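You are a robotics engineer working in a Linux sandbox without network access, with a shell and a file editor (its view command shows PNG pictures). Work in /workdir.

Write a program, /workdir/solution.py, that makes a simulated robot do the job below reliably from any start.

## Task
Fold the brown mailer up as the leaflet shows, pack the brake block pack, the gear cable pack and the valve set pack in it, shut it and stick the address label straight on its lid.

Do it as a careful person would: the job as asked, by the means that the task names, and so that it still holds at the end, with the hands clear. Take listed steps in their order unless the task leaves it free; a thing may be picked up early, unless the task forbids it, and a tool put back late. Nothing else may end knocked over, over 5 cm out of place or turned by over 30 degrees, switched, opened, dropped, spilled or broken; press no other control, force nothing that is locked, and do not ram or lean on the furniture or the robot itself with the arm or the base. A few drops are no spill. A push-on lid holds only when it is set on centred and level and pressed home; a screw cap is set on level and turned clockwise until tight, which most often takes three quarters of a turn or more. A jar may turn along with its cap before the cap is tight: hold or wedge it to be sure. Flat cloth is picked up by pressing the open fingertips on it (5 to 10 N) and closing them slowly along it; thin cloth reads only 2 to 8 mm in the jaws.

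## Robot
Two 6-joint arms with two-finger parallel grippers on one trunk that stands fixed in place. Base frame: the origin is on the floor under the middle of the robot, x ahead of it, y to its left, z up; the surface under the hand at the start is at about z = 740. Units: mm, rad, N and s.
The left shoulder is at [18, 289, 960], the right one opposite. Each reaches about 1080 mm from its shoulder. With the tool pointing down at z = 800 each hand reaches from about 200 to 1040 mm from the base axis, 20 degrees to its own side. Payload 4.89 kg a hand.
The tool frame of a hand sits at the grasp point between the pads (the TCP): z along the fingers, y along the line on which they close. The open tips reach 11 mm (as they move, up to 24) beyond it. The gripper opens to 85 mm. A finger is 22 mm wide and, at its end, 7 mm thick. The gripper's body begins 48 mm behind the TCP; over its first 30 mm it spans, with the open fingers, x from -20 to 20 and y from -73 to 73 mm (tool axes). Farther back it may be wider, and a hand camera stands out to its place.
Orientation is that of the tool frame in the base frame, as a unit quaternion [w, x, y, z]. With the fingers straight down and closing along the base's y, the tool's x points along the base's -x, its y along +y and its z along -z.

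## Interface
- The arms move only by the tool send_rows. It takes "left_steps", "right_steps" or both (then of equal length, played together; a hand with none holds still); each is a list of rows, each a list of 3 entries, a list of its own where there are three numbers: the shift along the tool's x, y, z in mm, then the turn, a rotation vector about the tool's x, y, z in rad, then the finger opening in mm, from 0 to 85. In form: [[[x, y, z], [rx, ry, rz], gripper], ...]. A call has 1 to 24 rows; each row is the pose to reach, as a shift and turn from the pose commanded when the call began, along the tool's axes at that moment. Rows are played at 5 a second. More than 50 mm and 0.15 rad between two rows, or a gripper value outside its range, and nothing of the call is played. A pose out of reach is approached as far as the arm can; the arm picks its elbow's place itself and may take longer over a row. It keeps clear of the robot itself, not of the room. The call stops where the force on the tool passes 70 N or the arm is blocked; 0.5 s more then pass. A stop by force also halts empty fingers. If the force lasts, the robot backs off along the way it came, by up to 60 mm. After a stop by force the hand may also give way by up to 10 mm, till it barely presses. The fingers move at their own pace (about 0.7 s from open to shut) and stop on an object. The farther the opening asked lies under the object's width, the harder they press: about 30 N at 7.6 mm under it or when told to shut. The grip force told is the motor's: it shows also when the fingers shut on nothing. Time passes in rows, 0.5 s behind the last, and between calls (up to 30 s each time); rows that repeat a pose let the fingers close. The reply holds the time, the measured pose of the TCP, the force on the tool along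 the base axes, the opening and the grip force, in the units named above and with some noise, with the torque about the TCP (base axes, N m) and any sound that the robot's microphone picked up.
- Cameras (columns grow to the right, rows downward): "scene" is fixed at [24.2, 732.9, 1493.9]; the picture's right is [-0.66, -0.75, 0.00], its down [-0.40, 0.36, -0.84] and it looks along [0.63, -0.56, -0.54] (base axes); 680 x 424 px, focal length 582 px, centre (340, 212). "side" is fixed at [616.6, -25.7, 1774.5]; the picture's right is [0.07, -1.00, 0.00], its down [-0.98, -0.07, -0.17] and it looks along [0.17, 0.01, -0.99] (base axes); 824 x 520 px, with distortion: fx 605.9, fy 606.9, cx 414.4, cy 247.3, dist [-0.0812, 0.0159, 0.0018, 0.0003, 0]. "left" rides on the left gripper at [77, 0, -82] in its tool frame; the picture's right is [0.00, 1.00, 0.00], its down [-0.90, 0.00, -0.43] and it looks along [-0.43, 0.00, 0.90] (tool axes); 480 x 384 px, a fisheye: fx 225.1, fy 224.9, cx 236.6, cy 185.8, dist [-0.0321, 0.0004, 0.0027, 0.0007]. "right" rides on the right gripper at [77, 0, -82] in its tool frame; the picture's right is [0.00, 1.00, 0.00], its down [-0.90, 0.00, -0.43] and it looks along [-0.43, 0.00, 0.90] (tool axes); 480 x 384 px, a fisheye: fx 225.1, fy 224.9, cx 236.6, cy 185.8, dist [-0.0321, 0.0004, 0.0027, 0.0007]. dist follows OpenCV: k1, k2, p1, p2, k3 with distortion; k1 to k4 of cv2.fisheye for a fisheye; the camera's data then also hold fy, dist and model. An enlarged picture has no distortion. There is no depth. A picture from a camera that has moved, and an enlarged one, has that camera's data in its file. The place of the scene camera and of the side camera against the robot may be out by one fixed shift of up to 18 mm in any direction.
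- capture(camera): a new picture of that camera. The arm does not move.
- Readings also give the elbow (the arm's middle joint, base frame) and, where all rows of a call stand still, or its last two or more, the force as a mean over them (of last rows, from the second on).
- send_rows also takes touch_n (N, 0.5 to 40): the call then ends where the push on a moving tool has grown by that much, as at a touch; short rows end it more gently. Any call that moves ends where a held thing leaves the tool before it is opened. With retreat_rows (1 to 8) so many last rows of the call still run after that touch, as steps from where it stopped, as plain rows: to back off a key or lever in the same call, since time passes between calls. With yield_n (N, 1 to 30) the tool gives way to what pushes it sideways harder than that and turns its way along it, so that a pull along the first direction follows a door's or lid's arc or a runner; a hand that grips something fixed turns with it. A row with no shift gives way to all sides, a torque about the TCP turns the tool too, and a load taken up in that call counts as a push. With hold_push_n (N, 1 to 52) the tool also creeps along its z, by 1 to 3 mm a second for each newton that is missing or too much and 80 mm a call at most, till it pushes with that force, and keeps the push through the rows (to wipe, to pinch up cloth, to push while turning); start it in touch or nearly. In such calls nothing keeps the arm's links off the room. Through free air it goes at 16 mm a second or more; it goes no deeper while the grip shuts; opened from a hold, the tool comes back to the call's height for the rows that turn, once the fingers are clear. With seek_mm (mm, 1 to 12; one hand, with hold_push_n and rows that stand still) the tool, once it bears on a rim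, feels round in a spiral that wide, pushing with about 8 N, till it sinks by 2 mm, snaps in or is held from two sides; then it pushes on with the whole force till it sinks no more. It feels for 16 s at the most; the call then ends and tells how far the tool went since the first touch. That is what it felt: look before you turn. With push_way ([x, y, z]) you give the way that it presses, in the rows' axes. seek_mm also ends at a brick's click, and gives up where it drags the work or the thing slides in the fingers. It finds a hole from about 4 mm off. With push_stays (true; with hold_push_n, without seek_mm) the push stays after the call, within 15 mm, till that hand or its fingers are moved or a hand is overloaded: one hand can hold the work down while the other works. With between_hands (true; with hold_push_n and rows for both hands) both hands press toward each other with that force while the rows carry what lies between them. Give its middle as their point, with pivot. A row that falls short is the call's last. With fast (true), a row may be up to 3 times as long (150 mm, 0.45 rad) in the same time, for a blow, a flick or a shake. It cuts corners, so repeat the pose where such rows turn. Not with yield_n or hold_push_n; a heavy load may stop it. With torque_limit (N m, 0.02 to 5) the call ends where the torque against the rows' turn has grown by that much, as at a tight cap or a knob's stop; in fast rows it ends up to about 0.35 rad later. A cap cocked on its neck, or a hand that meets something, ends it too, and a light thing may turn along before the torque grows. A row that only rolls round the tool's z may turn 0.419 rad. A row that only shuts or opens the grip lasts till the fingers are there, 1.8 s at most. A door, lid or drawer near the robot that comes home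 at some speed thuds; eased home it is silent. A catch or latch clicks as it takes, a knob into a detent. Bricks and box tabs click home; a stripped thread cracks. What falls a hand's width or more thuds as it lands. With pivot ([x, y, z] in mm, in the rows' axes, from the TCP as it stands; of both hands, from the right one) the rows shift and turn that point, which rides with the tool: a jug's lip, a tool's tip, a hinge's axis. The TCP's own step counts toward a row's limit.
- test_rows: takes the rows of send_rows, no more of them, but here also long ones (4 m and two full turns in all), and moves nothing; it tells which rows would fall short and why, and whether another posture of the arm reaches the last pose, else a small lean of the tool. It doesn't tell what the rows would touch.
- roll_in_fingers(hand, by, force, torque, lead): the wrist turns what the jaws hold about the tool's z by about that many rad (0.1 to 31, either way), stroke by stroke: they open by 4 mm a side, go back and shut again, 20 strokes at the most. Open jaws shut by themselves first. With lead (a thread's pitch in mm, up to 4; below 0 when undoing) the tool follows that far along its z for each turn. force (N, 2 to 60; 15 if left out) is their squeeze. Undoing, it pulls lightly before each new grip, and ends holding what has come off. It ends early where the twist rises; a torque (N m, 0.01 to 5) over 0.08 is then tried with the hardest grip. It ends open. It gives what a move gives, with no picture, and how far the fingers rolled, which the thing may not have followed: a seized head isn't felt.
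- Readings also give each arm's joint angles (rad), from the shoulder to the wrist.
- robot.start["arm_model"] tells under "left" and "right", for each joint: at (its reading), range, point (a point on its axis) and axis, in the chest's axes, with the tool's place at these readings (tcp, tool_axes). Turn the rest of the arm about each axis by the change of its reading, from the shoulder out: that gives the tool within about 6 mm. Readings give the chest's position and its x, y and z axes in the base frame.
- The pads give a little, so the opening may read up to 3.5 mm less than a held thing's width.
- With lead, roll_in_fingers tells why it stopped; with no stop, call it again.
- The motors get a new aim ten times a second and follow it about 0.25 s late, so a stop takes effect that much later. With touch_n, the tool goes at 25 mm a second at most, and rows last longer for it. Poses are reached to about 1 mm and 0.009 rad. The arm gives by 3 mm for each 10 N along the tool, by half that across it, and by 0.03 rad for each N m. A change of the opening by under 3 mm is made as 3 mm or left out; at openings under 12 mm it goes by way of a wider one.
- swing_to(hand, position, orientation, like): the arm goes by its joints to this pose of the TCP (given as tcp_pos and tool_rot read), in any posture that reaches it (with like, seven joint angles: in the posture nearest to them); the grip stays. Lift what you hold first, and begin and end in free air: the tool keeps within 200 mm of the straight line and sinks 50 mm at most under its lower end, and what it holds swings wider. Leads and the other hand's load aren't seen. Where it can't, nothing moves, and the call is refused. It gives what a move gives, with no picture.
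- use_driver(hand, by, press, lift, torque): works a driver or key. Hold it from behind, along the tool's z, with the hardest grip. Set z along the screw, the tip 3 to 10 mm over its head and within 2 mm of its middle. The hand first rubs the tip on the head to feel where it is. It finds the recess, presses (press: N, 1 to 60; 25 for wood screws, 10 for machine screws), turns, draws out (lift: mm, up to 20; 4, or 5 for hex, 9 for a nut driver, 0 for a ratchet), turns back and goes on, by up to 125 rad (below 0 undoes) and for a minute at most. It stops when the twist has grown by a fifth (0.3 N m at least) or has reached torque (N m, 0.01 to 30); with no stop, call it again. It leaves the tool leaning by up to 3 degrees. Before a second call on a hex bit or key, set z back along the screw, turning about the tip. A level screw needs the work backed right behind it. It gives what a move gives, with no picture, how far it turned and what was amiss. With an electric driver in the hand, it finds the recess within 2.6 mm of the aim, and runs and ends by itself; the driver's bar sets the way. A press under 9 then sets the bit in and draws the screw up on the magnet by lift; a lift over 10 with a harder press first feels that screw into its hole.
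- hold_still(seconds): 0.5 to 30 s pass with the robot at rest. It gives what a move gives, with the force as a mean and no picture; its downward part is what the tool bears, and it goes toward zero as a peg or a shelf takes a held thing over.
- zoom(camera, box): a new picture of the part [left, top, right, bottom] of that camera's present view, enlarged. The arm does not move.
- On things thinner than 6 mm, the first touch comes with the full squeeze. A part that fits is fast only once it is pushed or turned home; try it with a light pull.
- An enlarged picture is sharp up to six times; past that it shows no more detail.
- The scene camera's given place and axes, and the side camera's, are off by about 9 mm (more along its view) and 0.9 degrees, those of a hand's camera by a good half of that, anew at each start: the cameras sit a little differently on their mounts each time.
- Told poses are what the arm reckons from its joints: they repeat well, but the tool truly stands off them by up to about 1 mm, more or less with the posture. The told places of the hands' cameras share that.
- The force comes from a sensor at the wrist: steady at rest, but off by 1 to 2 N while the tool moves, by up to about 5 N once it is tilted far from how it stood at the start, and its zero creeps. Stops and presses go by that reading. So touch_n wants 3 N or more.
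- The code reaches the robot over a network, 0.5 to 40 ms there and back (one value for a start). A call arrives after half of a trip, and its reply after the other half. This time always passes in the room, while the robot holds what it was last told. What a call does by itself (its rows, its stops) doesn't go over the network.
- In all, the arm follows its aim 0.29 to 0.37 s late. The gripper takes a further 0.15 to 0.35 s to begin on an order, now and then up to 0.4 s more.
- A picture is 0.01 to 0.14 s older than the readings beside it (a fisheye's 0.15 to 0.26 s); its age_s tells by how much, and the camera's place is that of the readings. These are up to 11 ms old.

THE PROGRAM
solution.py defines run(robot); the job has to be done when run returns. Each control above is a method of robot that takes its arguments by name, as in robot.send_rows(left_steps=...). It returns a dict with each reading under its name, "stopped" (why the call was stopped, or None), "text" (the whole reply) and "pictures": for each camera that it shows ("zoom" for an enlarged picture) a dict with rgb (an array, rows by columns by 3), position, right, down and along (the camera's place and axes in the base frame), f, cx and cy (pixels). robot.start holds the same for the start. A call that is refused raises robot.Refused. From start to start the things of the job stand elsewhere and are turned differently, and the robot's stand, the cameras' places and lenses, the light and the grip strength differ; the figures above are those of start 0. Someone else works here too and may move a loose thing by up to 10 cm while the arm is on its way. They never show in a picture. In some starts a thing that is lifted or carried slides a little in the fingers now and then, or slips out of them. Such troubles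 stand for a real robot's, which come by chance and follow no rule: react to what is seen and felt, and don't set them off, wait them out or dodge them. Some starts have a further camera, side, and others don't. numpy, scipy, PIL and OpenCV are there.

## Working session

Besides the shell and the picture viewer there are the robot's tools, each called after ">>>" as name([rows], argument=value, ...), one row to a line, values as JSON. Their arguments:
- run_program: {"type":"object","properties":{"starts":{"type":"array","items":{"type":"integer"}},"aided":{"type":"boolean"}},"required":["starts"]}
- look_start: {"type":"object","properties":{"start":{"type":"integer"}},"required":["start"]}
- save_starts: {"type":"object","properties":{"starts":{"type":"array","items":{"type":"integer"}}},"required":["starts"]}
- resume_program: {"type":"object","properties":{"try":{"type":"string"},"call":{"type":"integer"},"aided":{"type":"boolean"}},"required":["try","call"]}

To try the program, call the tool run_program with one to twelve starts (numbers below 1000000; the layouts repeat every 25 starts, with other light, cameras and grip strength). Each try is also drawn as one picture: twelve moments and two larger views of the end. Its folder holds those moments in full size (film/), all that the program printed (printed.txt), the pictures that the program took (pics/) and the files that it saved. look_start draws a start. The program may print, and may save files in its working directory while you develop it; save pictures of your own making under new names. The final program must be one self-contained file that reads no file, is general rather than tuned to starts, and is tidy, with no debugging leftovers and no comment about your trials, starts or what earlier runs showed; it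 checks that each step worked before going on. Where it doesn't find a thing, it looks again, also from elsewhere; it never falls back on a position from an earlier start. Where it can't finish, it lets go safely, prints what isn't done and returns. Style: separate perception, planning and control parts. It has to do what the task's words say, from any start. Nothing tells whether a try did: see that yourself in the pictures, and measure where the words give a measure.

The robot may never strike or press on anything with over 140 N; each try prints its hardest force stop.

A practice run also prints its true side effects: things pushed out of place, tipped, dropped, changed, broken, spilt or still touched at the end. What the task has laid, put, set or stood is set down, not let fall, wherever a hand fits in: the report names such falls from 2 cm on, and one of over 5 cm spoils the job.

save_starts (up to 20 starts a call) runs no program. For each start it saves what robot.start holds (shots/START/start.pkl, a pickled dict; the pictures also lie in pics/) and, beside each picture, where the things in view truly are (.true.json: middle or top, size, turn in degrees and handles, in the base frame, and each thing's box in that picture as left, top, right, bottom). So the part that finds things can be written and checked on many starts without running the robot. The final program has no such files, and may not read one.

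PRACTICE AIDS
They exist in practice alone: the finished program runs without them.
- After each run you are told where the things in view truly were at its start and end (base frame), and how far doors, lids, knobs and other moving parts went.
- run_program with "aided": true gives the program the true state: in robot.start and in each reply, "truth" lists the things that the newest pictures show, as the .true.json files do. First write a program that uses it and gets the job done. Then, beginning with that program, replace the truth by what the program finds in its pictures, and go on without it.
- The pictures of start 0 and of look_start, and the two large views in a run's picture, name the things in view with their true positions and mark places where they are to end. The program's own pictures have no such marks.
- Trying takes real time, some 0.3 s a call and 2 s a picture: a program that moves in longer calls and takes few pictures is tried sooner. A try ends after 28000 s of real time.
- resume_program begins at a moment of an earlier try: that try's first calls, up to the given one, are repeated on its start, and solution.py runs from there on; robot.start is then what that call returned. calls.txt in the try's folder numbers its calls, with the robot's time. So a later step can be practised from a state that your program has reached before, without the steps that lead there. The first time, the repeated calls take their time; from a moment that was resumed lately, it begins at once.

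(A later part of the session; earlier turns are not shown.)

>>> run_program(starts=[25,28,31,33,35,36], aided=true)

```text
start 25: the program ran to its end; ended at 880 s after 378 calls; force stops 0; side effects: none; picture: runs/082_start25/film.png
truly, at the start (base frame, mm): brown mailer middle [746.0, -34.0, 741.0], turned -92.0 degrees; brake block pack middle [907.0, -231.0, 749.0], turned -174.0 degrees; brown mailer inside top [750.0, -35.0, 743.0], turned -92.0 degrees; gear cable pack middle [697.0, -347.0, 748.0], turned 96.0 degrees; valve set pack middle [807.0, -354.0, 748.0], turned -116.0 degrees; address label middle [879.0, 333.0, 800.0], turned -57.0 degrees; brown mailer right front ear middle [660.0, -145.0, 741.0], turned to -0.0 degrees (shut 90.0, open 0.0); brown mailer left front ear middle [668.0, 82.0, 741.0], turned to -0.0 degrees (shut 90.0, open 0.0); brown mailer right inner wall middle [740.0, -222.0, 741.0], turned to 0.0 degrees (shut 90.0, open 0.0); brown mailer right wall top middle [741.0, -190.0, 741.0], turned to 0.0 degrees (shut 90.0, open 0.0); brown mailer right outer wall middle [742.0, -157.0, 741.0], turned to -0.0 degrees (shut 90.0, open 0.0); brown mailer front wall middle [663.0, -32.0, 741.0], turned to 0.0 degrees (shut 90.0, open 0.0); brown mailer left outer wall middle [750.0, 89.0, 741.0], turned to -0.0 degrees (shut 90.0, open 0.0); brown mailer left wall top middle [751.0, 121.0, 741.0], turned to 0.0 degrees (shut 90.0, open 0.0); brown mailer left inner wall middle [752.0, 154.0, 741.0], turned to 0.0 degrees (shut 90.0, open 0.0); brown mailer right back ear middle [824.0, -151.0, 741.0], turned to 0.0 degrees (shut 90.0, open 0.0)
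truly, at the end (base frame, mm): brown mailer middle [653.0, 20.0, 741.0], turned -90.0 degrees; brake block pack middle [658.0, 68.0, 752.0], turned 180.0 degrees; brown mailer inside top [657.0, 20.0, 743.0], turned -90.0 degrees; gear cable pack middle [659.0, -24.0, 751.0], turned 1.0 degrees; valve set pack middle [658.0, 25.0, 751.0], turned -179.0 degrees; address label middle [650.0, 3.0, 800.0], turned -91.0 degrees; brown mailer right wall top middle [653.0, -70.0, 801.0], turned to 84.5 degrees (shut 90.0, open 0.0); brown mailer left wall top middle [653.0, 111.0, 801.0], turned to 84.0 degrees (shut 90.0, open 0.0); brown mailer right outer wall middle [653.0, -73.0, 771.0], turned to 89.5 degrees (shut 90.0, open 0.0); brown mailer right front ear middle [622.0, -70.0, 770.0], turned to 89.5 degrees (shut 90.0, open 0.0); brown mailer left outer wall middle [653.0, 114.0, 771.0], turned to 89.6 degrees (shut 90.0, open 0.0); brown mailer left front ear middle [622.0, 111.0, 770.0], turned to 89.5 degrees (shut 90.0, open 0.0); brown mailer right lid wing middle [654.0, -62.0, 777.0], turned to 89.4 degrees (shut 90.0, open 0.0); brown mailer right inner wall middle [653.0, -66.0, 772.0], turned to 94.7 degrees (shut 90.0, open 0.0); brown mailer left inner wall middle [653.0, 107.0, 772.0], turned to 95.3 degrees (shut 90.0, open 0.0); brown mailer left lid wing middle [654.0, 102.0, 777.0], turned to 91.9 degrees (shut 90.0, open 0.0)
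truly, parts that move: brown mailer right front ear turns from 90 (shut) to 0 (open) degrees: -0 at the start, -76.4 to 152.7 on the way, 89.5 at the end; brown mailer left front ear turns from 90 (shut) to 0 (open) degrees: -0 at the start, -76.4 to 154.8 on the way, 89.5 at the end; brown mailer right inner wall turns from 90 (shut) to 0 (open) degrees: 0 at the start, 0 to 102.6 on the way, 94.7 at the end; brown mailer right wall top turns from 90 (shut) to 0 (open) degrees: 0 at the start, 0 to 99.4 on the way, 84.5 at the end; brown mailer right outer wall turns from 90 (shut) to 0 (open) degrees: -0 at the start, -0 to 90.4 on the way, 89.5 at the end; brown mailer front wall turns from 90 (shut) to 0 (open) degrees: 0 at the start, 0 to 160.5 on the way, 89.3 at the end; brown mailer left outer wall turns from 90 (shut) to 0 (open) degrees: -0 at the start, -0 to 90.4 on the way, 89.6 at the end; brown mailer left wall top turns from 90 (shut) to 0 (open) degrees: 0 at the start, -0.7 to 99.6 on the way, 84 at the end
[0] find the; [36] bring the; [57] fold front; [92] fold back; [122] fold the; [154] fold side; [225] put packs; [287] fold the; [327] shut the; [358] stick label; The mailer is folded, packed, shut and labelled.
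[378] t=879 end

start 28: the program ran to its end; ended at 831 s after 362 calls; force stops 0; side effects: none; picture: runs/082_start28/film.png
truly, at the start (base frame, mm): brown mailer middle [724.0, 15.0, 741.0], turned -62.0 degrees; brake block pack middle [864.0, -201.0, 749.0], turned 42.0 degrees; brown mailer inside top [727.0, 17.0, 743.0], turned -62.0 degrees; gear cable pack middle [732.0, -262.0, 748.0], turned -80.0 degrees; valve set pack middle [851.0, -382.0, 748.0], turned -29.0 degrees; address label middle [833.0, 302.0, 800.0], turned -65.0 degrees; brown mailer left inner wall middle [635.0, 181.0, 741.0], turned to 0.0 degrees (shut 90.0, open 0.0); brown mailer left wall top middle [650.0, 152.0, 741.0], turned to 0.0 degrees (shut 90.0, open 0.0); brown mailer left front ear middle [598.0, 76.0, 741.0], turned to -0.0 degrees (shut 90.0, open 0.0); brown mailer left outer wall middle [666.0, 123.0, 741.0], turned to -0.0 degrees (shut 90.0, open 0.0); brown mailer left back ear middle [743.0, 154.0, 741.0], turned to 0.0 degrees (shut 90.0, open 0.0); brown mailer front wall middle [650.0, -24.0, 741.0], turned to 0.0 degrees (shut 90.0, open 0.0); brown mailer back wall middle [797.0, 54.0, 741.0], turned to -0.0 degrees (shut 90.0, open 0.0); brown mailer left lid wing middle [821.0, 184.0, 741.0], turned to 0.0 degrees (shut 90.0, open 0.0); brown mailer right front ear middle [705.0, -124.0, 741.0], turned to -0.0 degrees (shut 90.0, open 0.0); brown mailer right inner wall middle [812.0, -151.0, 741.0], turned to 0.0 degrees (shut 90.0, open 0.0)
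truly, at the end (base frame, mm): brown mailer middle [651.0, 51.0, 741.0], turned -91.0 degrees; brake block pack middle [660.0, 96.0, 752.0], turned -1.0 degrees; brown mailer inside top [655.0, 51.0, 743.0], turned -91.0 degrees; gear cable pack middle [657.0, 5.0, 751.0], turned 179.0 degrees; valve set pack middle [659.0, 54.0, 751.0], turned -1.0 degrees; address label middle [647.0, 32.0, 800.0], turned -91.0 degrees; brown mailer left wall top middle [653.0, 141.0, 801.0], turned to 84.3 degrees (shut 90.0, open 0.0); brown mailer right wall top middle [649.0, -39.0, 800.0], turned to 94.0 degrees (shut 90.0, open 0.0); brown mailer left front ear middle [622.0, 141.0, 770.0], turned to 89.5 degrees (shut 90.0, open 0.0); brown mailer left outer wall middle [653.0, 144.0, 771.0], turned to 89.6 degrees (shut 90.0, open 0.0); brown mailer right outer wall middle [649.0, -43.0, 771.0], turned to 89.6 degrees (shut 90.0, open 0.0); brown mailer right front ear middle [619.0, -39.0, 770.0], turned to 89.5 degrees (shut 90.0, open 0.0); brown mailer left lid wing middle [654.0, 133.0, 777.0], turned to 90.2 degrees (shut 90.0, open 0.0); brown mailer left inner wall middle [653.0, 137.0, 772.0], turned to 95.0 degrees (shut 90.0, open 0.0); brown mailer right lid wing middle [650.0, -31.0, 777.0], turned to 89.4 degrees (shut 90.0, open 0.0); brown mailer right inner wall middle [649.0, -36.0, 771.0], turned to 85.3 degrees (shut 90.0, open 0.0)
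truly, parts that move: brown mailer left inner wall turns from 90 (shut) to 0 (open) degrees: 0 at the start, 0 to 99.8 on the way, 95 at the end; brown mailer left wall top turns from 90 (shut) to 0 (open) degrees: 0 at the start, -0.7 to 99.5 on the way, 84.3 at the end; brown mailer left front ear turns from 90 (shut) to 0 (open) degrees: -0 at the start, -76.4 to 156.4 on the way, 89.5 at the end; brown mailer left outer wall turns from 90 (shut) to 0 (open) degrees: -0 at the start, -0 to 90.4 on the way, 89.6 at the end; brown mailer left back ear turns from 90 (shut) to 0 (open) degrees: 0 at the start, -21.7 to 147.9 on the way, 89.5 at the end; brown mailer front wall turns from 90 (shut) to 0 (open) degrees: 0 at the start, 0 to 160.5 on the way, 89.3 at the end; brown mailer back wall turns from 90 (shut) to 0 (open) degrees: -0 at the start, -0 to 147.4 on the way, 91 at the end; brown mailer left lid wing turns from 90 (shut) to 0 (open) degrees: 0 at the start, 0 to 158.7 on the way, 90.2 at the end
[0] find the;   [28] BAD label_on_stand  (-0.2 -10.5 0.0) 
[36] bring the; [64] fold front; [92] fold back; [122] fold the; [154] fold side; [225] put packs; [287] fold the; [327] shut the; [342] stick label;   [351] BAD mailer  (0.8 -4.2 -0.2) rwt=87/94 riw=93/85 
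The mailer is folded, packed, shut and labelled.
[362] t=831 end

start 31: the program ran to its end; ended at 826 s after 367 calls; force stops 0; side effects: none; picture: runs/082_start31/film.png
truly, at the start (base frame, mm): brown mailer middle [697.0, 25.0, 741.0], turned -86.0 degrees; brake block pack middle [762.0, -378.0, 749.0], turned 19.0 degrees; brown mailer inside top [701.0, 26.0, 743.0], turned -86.0 degrees; gear cable pack middle [800.0, -207.0, 748.0], turned 66.0 degrees; valve set pack middle [665.0, -258.0, 748.0], turned -179.0 degrees; address label middle [896.0, 270.0, 800.0], turned -64.0 degrees; brown mailer left front ear middle [608.0, 133.0, 741.0], turned to -0.0 degrees (shut 90.0, open 0.0); brown mailer left inner wall middle [685.0, 213.0, 741.0], turned to 0.0 degrees (shut 90.0, open 0.0); brown mailer left wall top middle [687.0, 181.0, 741.0], turned to 0.0 degrees (shut 90.0, open 0.0); brown mailer left outer wall middle [689.0, 148.0, 741.0], turned to -0.0 degrees (shut 90.0, open 0.0); brown mailer front wall middle [614.0, 20.0, 741.0], turned to 0.0 degrees (shut 90.0, open 0.0); brown mailer right front ear middle [623.0, -94.0, 741.0], turned to -0.0 degrees (shut 90.0, open 0.0); brown mailer left back ear middle [772.0, 144.0, 741.0], turned to 0.0 degrees (shut 90.0, open 0.0); brown mailer right inner wall middle [710.0, -162.0, 741.0], turned to 0.0 degrees (shut 90.0, open 0.0); brown mailer right wall top middle [708.0, -130.0, 741.0], turned to 0.0 degrees (shut 90.0, open 0.0); brown mailer right outer wall middle [706.0, -97.0, 741.0], turned to -0.0 degrees (shut 90.0, open 0.0)
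truly, at the end (base frame, mm): brown mailer middle [651.0, 42.0, 741.0], turned -90.0 degrees; brake block pack middle [657.0, 90.0, 752.0], turned 0.0 degrees; brown mailer inside top [655.0, 42.0, 743.0], turned -90.0 degrees; gear cable pack middle [658.0, -3.0, 751.0], turned 0.0 degrees; valve set pack middle [658.0, 46.0, 751.0], turned -180.0 degrees; address label middle [896.0, 270.0, 800.0], turned -64.0 degrees; brown mailer left wall top middle [652.0, 132.0, 801.0], turned to 82.3 degrees (shut 90.0, open 0.0); brown mailer right wall top middle [651.0, -48.0, 801.0], turned to 87.7 degrees (shut 90.0, open 0.0); brown mailer left outer wall middle [652.0, 136.0, 771.0], turned to 89.6 degrees (shut 90.0, open 0.0); brown mailer left front ear middle [621.0, 132.0, 770.0], turned to 89.5 degrees (shut 90.0, open 0.0); brown mailer right outer wall middle [651.0, -51.0, 771.0], turned to 89.5 degrees (shut 90.0, open 0.0); brown mailer right front ear middle [620.0, -48.0, 770.0], turned to 89.5 degrees (shut 90.0, open 0.0); brown mailer left inner wall middle [652.0, 129.0, 772.0], turned to 96.9 degrees (shut 90.0, open 0.0); brown mailer left lid wing middle [653.0, 124.0, 777.0], turned to 91.2 degrees (shut 90.0, open 0.0); brown mailer right lid wing middle [652.0, -40.0, 777.0], turned to 89.3 degrees (shut 90.0, open 0.0); brown mailer right inner wall middle [651.0, -44.0, 772.0], turned to 91.6 degrees (shut 90.0, open 0.0)
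truly, parts that move: brown mailer left front ear turns from 90 (shut) to 0 (open) degrees: -0 at the start, -75.7 to 156.4 on the way, 89.5 at the end; brown mailer left inner wall turns from 90 (shut) to 0 (open) degrees: 0 at the start, 0 to 98.4 on the way, 96.9 at the end; brown mailer left wall top turns from 90 (shut) to 0 (open) degrees: 0 at the start, -0.8 to 99.5 on the way, 82.3 at the end; brown mailer left outer wall turns from 90 (shut) to 0 (open) degrees: -0 at the start, -0 to 90.4 on the way, 89.6 at the end; brown mailer front wall turns from 90 (shut) to 0 (open) degrees: 0 at the start, 0 to 160.3 on the way, 89.2 at the end; brown mailer right front ear turns from 90 (shut) to 0 (open) degrees: -0 at the start, -75.7 to 155.1 on the way, 89.5 at the end; brown mailer left back ear turns from 90 (shut) to 0 (open) degrees: 0 at the start, -20.7 to 147.3 on the way, 89.5 at the end; brown mailer right inner wall turns from 90 (shut) to 0 (open) degrees: 0 at the start, 0 to 103.5 on the way, 91.6 at the end
[0] find the; [36] bring the; [50] fold front; [77] fold back; [107] fold the; [139] fold side; [210] put packs;   [261] BAD pack NONE  valv 
[286] fold the; [326] shut the; Stopped: the mailer does not stay where it is put. Not done: shut the lid, stick the label on.
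[367] t=826 end

start 33: the program ran to its end; ended at 829 s after 355 calls; force stops 0; side effects: none; picture: runs/082_start33/film.png
truly, at the start (base frame, mm): brown mailer middle [735.0, -37.0, 741.0], turned -104.0 degrees; brake block pack middle [689.0, -362.0, 749.0], turned -155.0 degrees; brown mailer inside top [738.0, -38.0, 743.0], turned -104.0 degrees; gear cable pack middle [864.0, -335.0, 748.0], turned 116.0 degrees; valve set pack middle [925.0, -244.0, 748.0], turned -152.0 degrees; address label middle [757.0, 385.0, 800.0], turned -116.0 degrees; brown mailer right inner wall middle [688.0, -219.0, 741.0], turned to 0.0 degrees (shut 90.0, open 0.0); brown mailer right wall top middle [696.0, -188.0, 741.0], turned to 0.0 degrees (shut 90.0, open 0.0); brown mailer right outer wall middle [704.0, -156.0, 741.0], turned to -0.0 degrees (shut 90.0, open 0.0); brown mailer right front ear middle [627.0, -127.0, 741.0], turned to -0.0 degrees (shut 90.0, open 0.0); brown mailer right back ear middle [786.0, -168.0, 741.0], turned to 0.0 degrees (shut 90.0, open 0.0); brown mailer left front ear middle [683.0, 93.0, 741.0], turned to -0.0 degrees (shut 90.0, open 0.0); brown mailer right lid wing middle [870.0, -179.0, 741.0], turned to 0.0 degrees (shut 90.0, open 0.0); brown mailer front wall middle [654.0, -17.0, 741.0], turned to 0.0 degrees (shut 90.0, open 0.0); brown mailer left inner wall middle [781.0, 145.0, 741.0], turned to 0.0 degrees (shut 90.0, open 0.0); brown mailer left wall top middle [773.0, 114.0, 741.0], turned to 0.0 degrees (shut 90.0, open 0.0)
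truly, at the end (base frame, mm): brown mailer middle [652.0, 10.0, 741.0], turned -90.0 degrees; brake block pack middle [658.0, 58.0, 752.0], turned -180.0 degrees; brown mailer inside top [656.0, 10.0, 743.0], turned -90.0 degrees; gear cable pack middle [659.0, -35.0, 751.0], turned -179.0 degrees; valve set pack middle [658.0, 14.0, 751.0], turned -179.0 degrees; address label middle [650.0, -7.0, 800.0], turned -90.0 degrees; brown mailer right wall top middle [652.0, -80.0, 801.0], turned to 84.5 degrees (shut 90.0, open 0.0); brown mailer left wall top middle [652.0, 100.0, 801.0], turned to 89.4 degrees (shut 90.0, open 0.0); brown mailer right outer wall middle [652.0, -84.0, 771.0], turned to 89.5 degrees (shut 90.0, open 0.0); brown mailer right front ear middle [622.0, -80.0, 770.0], turned to 89.5 degrees (shut 90.0, open 0.0); brown mailer left outer wall middle [652.0, 103.0, 771.0], turned to 89.5 degrees (shut 90.0, open 0.0); brown mailer left front ear middle [622.0, 100.0, 770.0], turned to 89.5 degrees (shut 90.0, open 0.0); brown mailer right lid wing middle [653.0, -72.0, 777.0], turned to 90.5 degrees (shut 90.0, open 0.0); brown mailer right inner wall middle [652.0, -77.0, 772.0], turned to 94.7 degrees (shut 90.0, open 0.0); brown mailer left lid wing middle [653.0, 91.0, 777.0], turned to 91.8 degrees (shut 90.0, open 0.0); brown mailer left inner wall middle [652.0, 96.0, 772.0], turned to 89.9 degrees (shut 90.0, open 0.0)
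truly, parts that move: brown mailer right inner wall turns from 90 (shut) to 0 (open) degrees: 0 at the start, 0 to 101.6 on the way, 94.7 at the end; brown mailer right wall top turns from 90 (shut) to 0 (open) degrees: 0 at the start, -0.1 to 98.1 on the way, 84.5 at the end; brown mailer right outer wall turns from 90 (shut) to 0 (open) degrees: -0 at the start, -0 to 90.4 on the way, 89.5 at the end; brown mailer right front ear turns from 90 (shut) to 0 (open) degrees: -0 at the start, -76.2 to 155.9 on the way, 89.5 at the end; brown mailer right back ear turns from 90 (shut) to 0 (open) degrees: 0 at the start, -21.1 to 151.1 on the way, 89.5 at the end; brown mailer left front ear turns from 90 (shut) to 0 (open) degrees: -0 at the start, -76.2 to 154.8 on the way, 89.5 at the end; brown mailer right lid wing turns from 90 (shut) to 0 (open) degrees: 0 at the start, 0 to 159.3 on the way, 90.5 at the end; brown mailer front wall turns from 90 (shut) to 0 (open) degrees: 0 at the start, 0 to 160.5 on the way, 89.3 at the end
[0] find the; [36] bring the; [57] fold front; [84] fold back; [114] fold the; [146] fold side; [207] put packs; [279] fold the; [320] shut the; [335] stick label; The mailer is folded, packed, shut and labelled.
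[355] t=829 end

start 35: the program ran to its end; ended at 830 s after 352 calls; force stops 0; side effects: none; picture: runs/082_start35/film.png
truly, at the start (base frame, mm): brown mailer middle [730.0, -56.0, 741.0], turned -85.0 degrees; brake block pack middle [826.0, -310.0, 749.0], turned 62.0 degrees; brown mailer inside top [734.0, -56.0, 743.0], turned -85.0 degrees; gear cable pack middle [671.0, -332.0, 748.0], turned 121.0 degrees; valve set pack middle [762.0, -469.0, 748.0], turned -23.0 degrees; address label middle [905.0, 188.0, 800.0], turned -90.0 degrees; brown mailer left inner wall middle [713.0, 131.0, 741.0], turned to 0.0 degrees (shut 90.0, open 0.0); brown mailer left front ear middle [638.0, 50.0, 741.0], turned to -0.0 degrees (shut 90.0, open 0.0); brown mailer left wall top middle [716.0, 99.0, 741.0], turned to 0.0 degrees (shut 90.0, open 0.0); brown mailer left outer wall middle [719.0, 66.0, 741.0], turned to -0.0 degrees (shut 90.0, open 0.0); brown mailer right front ear middle [658.0, -177.0, 741.0], turned to -0.0 degrees (shut 90.0, open 0.0); brown mailer left back ear middle [801.0, 64.0, 741.0], turned to 0.0 degrees (shut 90.0, open 0.0); brown mailer front wall middle [647.0, -64.0, 741.0], turned to 0.0 degrees (shut 90.0, open 0.0); brown mailer right inner wall middle [747.0, -244.0, 741.0], turned to 0.0 degrees (shut 90.0, open 0.0); brown mailer right wall top middle [744.0, -211.0, 741.0], turned to 0.0 degrees (shut 90.0, open 0.0); brown mailer right outer wall middle [741.0, -179.0, 741.0], turned to -0.0 degrees (shut 90.0, open 0.0)
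truly, at the end (base frame, mm): brown mailer middle [652.0, -43.0, 741.0], turned -90.0 degrees; brake block pack middle [657.0, 5.0, 752.0], turned 0.0 degrees; brown mailer inside top [656.0, -43.0, 743.0], turned -90.0 degrees; gear cable pack middle [660.0, -88.0, 751.0], turned -180.0 degrees; valve set pack middle [658.0, -39.0, 751.0], turned 1.0 degrees; address label middle [653.0, -60.0, 801.0], turned -92.0 degrees; brown mailer right wall top middle [652.0, -133.0, 801.0], turned to 83.5 degrees (shut 90.0, open 0.0); brown mailer left wall top middle [652.0, 47.0, 801.0], turned to 83.5 degrees (shut 90.0, open 0.0); brown mailer right outer wall middle [652.0, -137.0, 771.0], turned to 89.6 degrees (shut 90.0, open 0.0); brown mailer right front ear middle [622.0, -133.0, 770.0], turned to 89.5 degrees (shut 90.0, open 0.0); brown mailer left outer wall middle [652.0, 50.0, 771.0], turned to 89.6 degrees (shut 90.0, open 0.0); brown mailer right lid wing middle [653.0, -125.0, 777.0], turned to 89.7 degrees (shut 90.0, open 0.0); brown mailer right inner wall middle [652.0, -130.0, 772.0], turned to 95.8 degrees (shut 90.0, open 0.0); brown mailer left front ear middle [621.0, 47.0, 770.0], turned to 89.5 degrees (shut 90.0, open 0.0); brown mailer left inner wall middle [652.0, 43.0, 772.0], turned to 95.8 degrees (shut 90.0, open 0.0); brown mailer left lid wing middle [653.0, 38.0, 777.0], turned to 92.2 degrees (shut 90.0, open 0.0)
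truly, parts that move: brown mailer left inner wall turns from 90 (shut) to 0 (open) degrees: 0 at the start, 0 to 107.9 on the way, 95.8 at the end; brown mailer left front ear turns from 90 (shut) to 0 (open) degrees: -0 at the start, -76.9 to 154.9 on the way, 89.5 at the end; brown mailer left wall top turns from 90 (shut) to 0 (open) degrees: 0 at the start, -0.7 to 99.6 on the way, 83.5 at the end; brown mailer left outer wall turns from 90 (shut) to 0 (open) degrees: -0 at the start, -0 to 90.4 on the way, 89.6 at the end; brown mailer right front ear turns from 90 (shut) to 0 (open) degrees: -0 at the start, -76.9 to 155.5 on the way, 89.5 at the end; brown mailer left back ear turns from 90 (shut) to 0 (open) degrees: 0 at the start, -21.3 to 147.1 on the way, 89.5 at the end; brown mailer front wall turns from 90 (shut) to 0 (open) degrees: 0 at the start, 0 to 160.7 on the way, 89.3 at the end; brown mailer right inner wall turns from 90 (shut) to 0 (open) degrees: 0 at the start, 0 to 102.9 on the way, 95.8 at the end
[0] find the; [36] bring the; [57] fold front; [85] fold back; [114] fold the; [146] fold side; [216] put packs; [277] fold the; [317] shut the; [332] stick label; The mailer is folded, packed, shut and labelled.
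[352] t=829 end

start 36: the program ran to its end; ended at 80 s after 50 calls; force stops 0; side effects: none; picture: runs/082_start36/film.png
truly, at the start (base frame, mm): brown mailer middle [704.0, -12.0, 741.0], turned -100.0 degrees; brake block pack middle [746.0, -355.0, 749.0], turned -107.0 degrees; brown mailer inside top [708.0, -13.0, 743.0], turned -100.0 degrees; gear cable pack middle [893.0, -333.0, 748.0], turned -37.0 degrees; valve set pack middle [802.0, -233.0, 748.0], turned 27.0 degrees; address label middle [769.0, 255.0, 800.0], turned -95.0 degrees; brown mailer right inner wall middle [671.0, -197.0, 741.0], turned to 0.0 degrees (shut 90.0, open 0.0); brown mailer left front ear middle [643.0, 114.0, 741.0], turned to -0.0 degrees (shut 90.0, open 0.0); brown mailer right wall top middle [677.0, -165.0, 741.0], turned to 0.0 degrees (shut 90.0, open 0.0); brown mailer front wall middle [622.0, 3.0, 741.0], turned to 0.0 degrees (shut 90.0, open 0.0); brown mailer right outer wall middle [683.0, -133.0, 741.0], turned to -0.0 degrees (shut 90.0, open 0.0); brown mailer right back ear middle [765.0, -138.0, 741.0], turned to 0.0 degrees (shut 90.0, open 0.0); brown mailer left outer wall middle [726.0, 109.0, 741.0], turned to -0.0 degrees (shut 90.0, open 0.0); brown mailer left wall top middle [731.0, 142.0, 741.0], turned to 0.0 degrees (shut 90.0, open 0.0); brown mailer left inner wall middle [737.0, 173.0, 741.0], turned to 0.0 degrees (shut 90.0, open 0.0); brown mailer right lid wing middle [850.0, -143.0, 741.0], turned to 0.0 degrees (shut 90.0, open 0.0)
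truly, at the end (base frame, mm): brown mailer middle [704.0, -12.0, 741.0], turned -100.0 degrees; brake block pack middle [746.0, -355.0, 749.0], turned -107.0 degrees; brown mailer inside top [708.0, -13.0, 743.0], turned -100.0 degrees; gear cable pack middle [893.0, -333.0, 748.0], turned -37.0 degrees; valve set pack middle [802.0, -233.0, 748.0], turned 27.0 degrees; address label middle [769.0, 255.0, 800.0], turned -95.0 degrees; brown mailer right inner wall middle [671.0, -197.0, 741.0], turned to 0.0 degrees (shut 90.0, open 0.0); brown mailer left inner wall middle [737.0, 173.0, 741.0], turned to 0.0 degrees (shut 90.0, open 0.0); brown mailer right wall top middle [677.0, -165.0, 741.0], turned to 0.0 degrees (shut 90.0, open 0.0); label stand middle [801.0, 252.0, 770.0], turned -95.0 degrees; brown mailer left wall top middle [731.0, 142.0, 741.0], turned to 0.0 degrees (shut 90.0, open 0.0); brown mailer left front ear middle [643.0, 114.0, 741.0], turned to -0.0 degrees (shut 90.0, open 0.0); brown mailer right outer wall middle [683.0, -133.0, 741.0], turned to -0.0 degrees (shut 90.0, open 0.0); brown mailer left outer wall middle [726.0, 109.0, 741.0], turned to -0.0 degrees (shut 90.0, open 0.0); brown mailer right back ear middle [765.0, -138.0, 741.0], turned to 0.0 degrees (shut 90.0, open 0.0); brown mailer right front ear middle [603.0, -109.0, 741.0], turned to -0.0 degrees (shut 90.0, open 0.0)
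truly, parts that move: brown mailer right inner wall turns from 90 (shut) to 0 (open) degrees: 0 at the start, 0 to 0 on the way, 0 at the end; brown mailer left front ear turns from 90 (shut) to 0 (open) degrees: -0 at the start, -0 to -0 on the way, -0 at the end; brown mailer right wall top turns from 90 (shut) to 0 (open) degrees: 0 at the start, 0 to 0 on the way, 0 at the end; brown mailer front wall turns from 90 (shut) to 0 (open) degrees: 0 at the start, 0 to 0 on the way, 0 at the end; brown mailer right outer wall turns from 90 (shut) to 0 (open) degrees: -0 at the start, -0 to -0 on the way, -0 at the end; brown mailer right back ear turns from 90 (shut) to 0 (open) degrees: 0 at the start, 0 to 0 on the way, 0 at the end; brown mailer left outer wall turns from 90 (shut) to 0 (open) degrees: -0 at the start, -0 to -0 on the way, -0 at the end; brown mailer left wall top turns from 90 (shut) to 0 (open) degrees: 0 at the start, 0 to 0 on the way, 0 at the end
[0] find the;   [28] BAD label_on_stand NONE  
  [33] BAD label_on_stand NONE  
[45] bring the; Stopped: there is no free place for the valve set pack. Not done: bring the mailer to the edge of the table, fold the front wall, fold the back wall, fold the ears, fold the side walls, put the packs in, fold the wings and the tuck, shut the lid, stick the label on.
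[50] t=80 end
```

```bash
cd /workdir; wc -l src/*.py; ls; ls dev | head -50
```

```text
  288 src/1_geometry.py
  364 src/2_perception.py
  670 src/3_planning.py
  160 src/4_control.py
  549 src/5_job.py
 2031 total
dev
geom_truth.py
pics
runs
shots
solution.py
src
start0
survey.py
__pycache__
at.py
base.py
build.py
dry.py
ed.py
guard.pkl
handview.py
kin.py
layouts.json
layouts.py
model.py
mont.py
outline.py
replay.py
src_w9a
st.py
t1.py
t10.py
t11.py
t12.py
t13.py
t14.py
t2.py
t3.py
t4.py
t5.py
t6.py
t7.py
t7b.py
t8.py
t9.py
tail_resume.py
tail_shadow.py
topview.py
tr.py
xp.py
```

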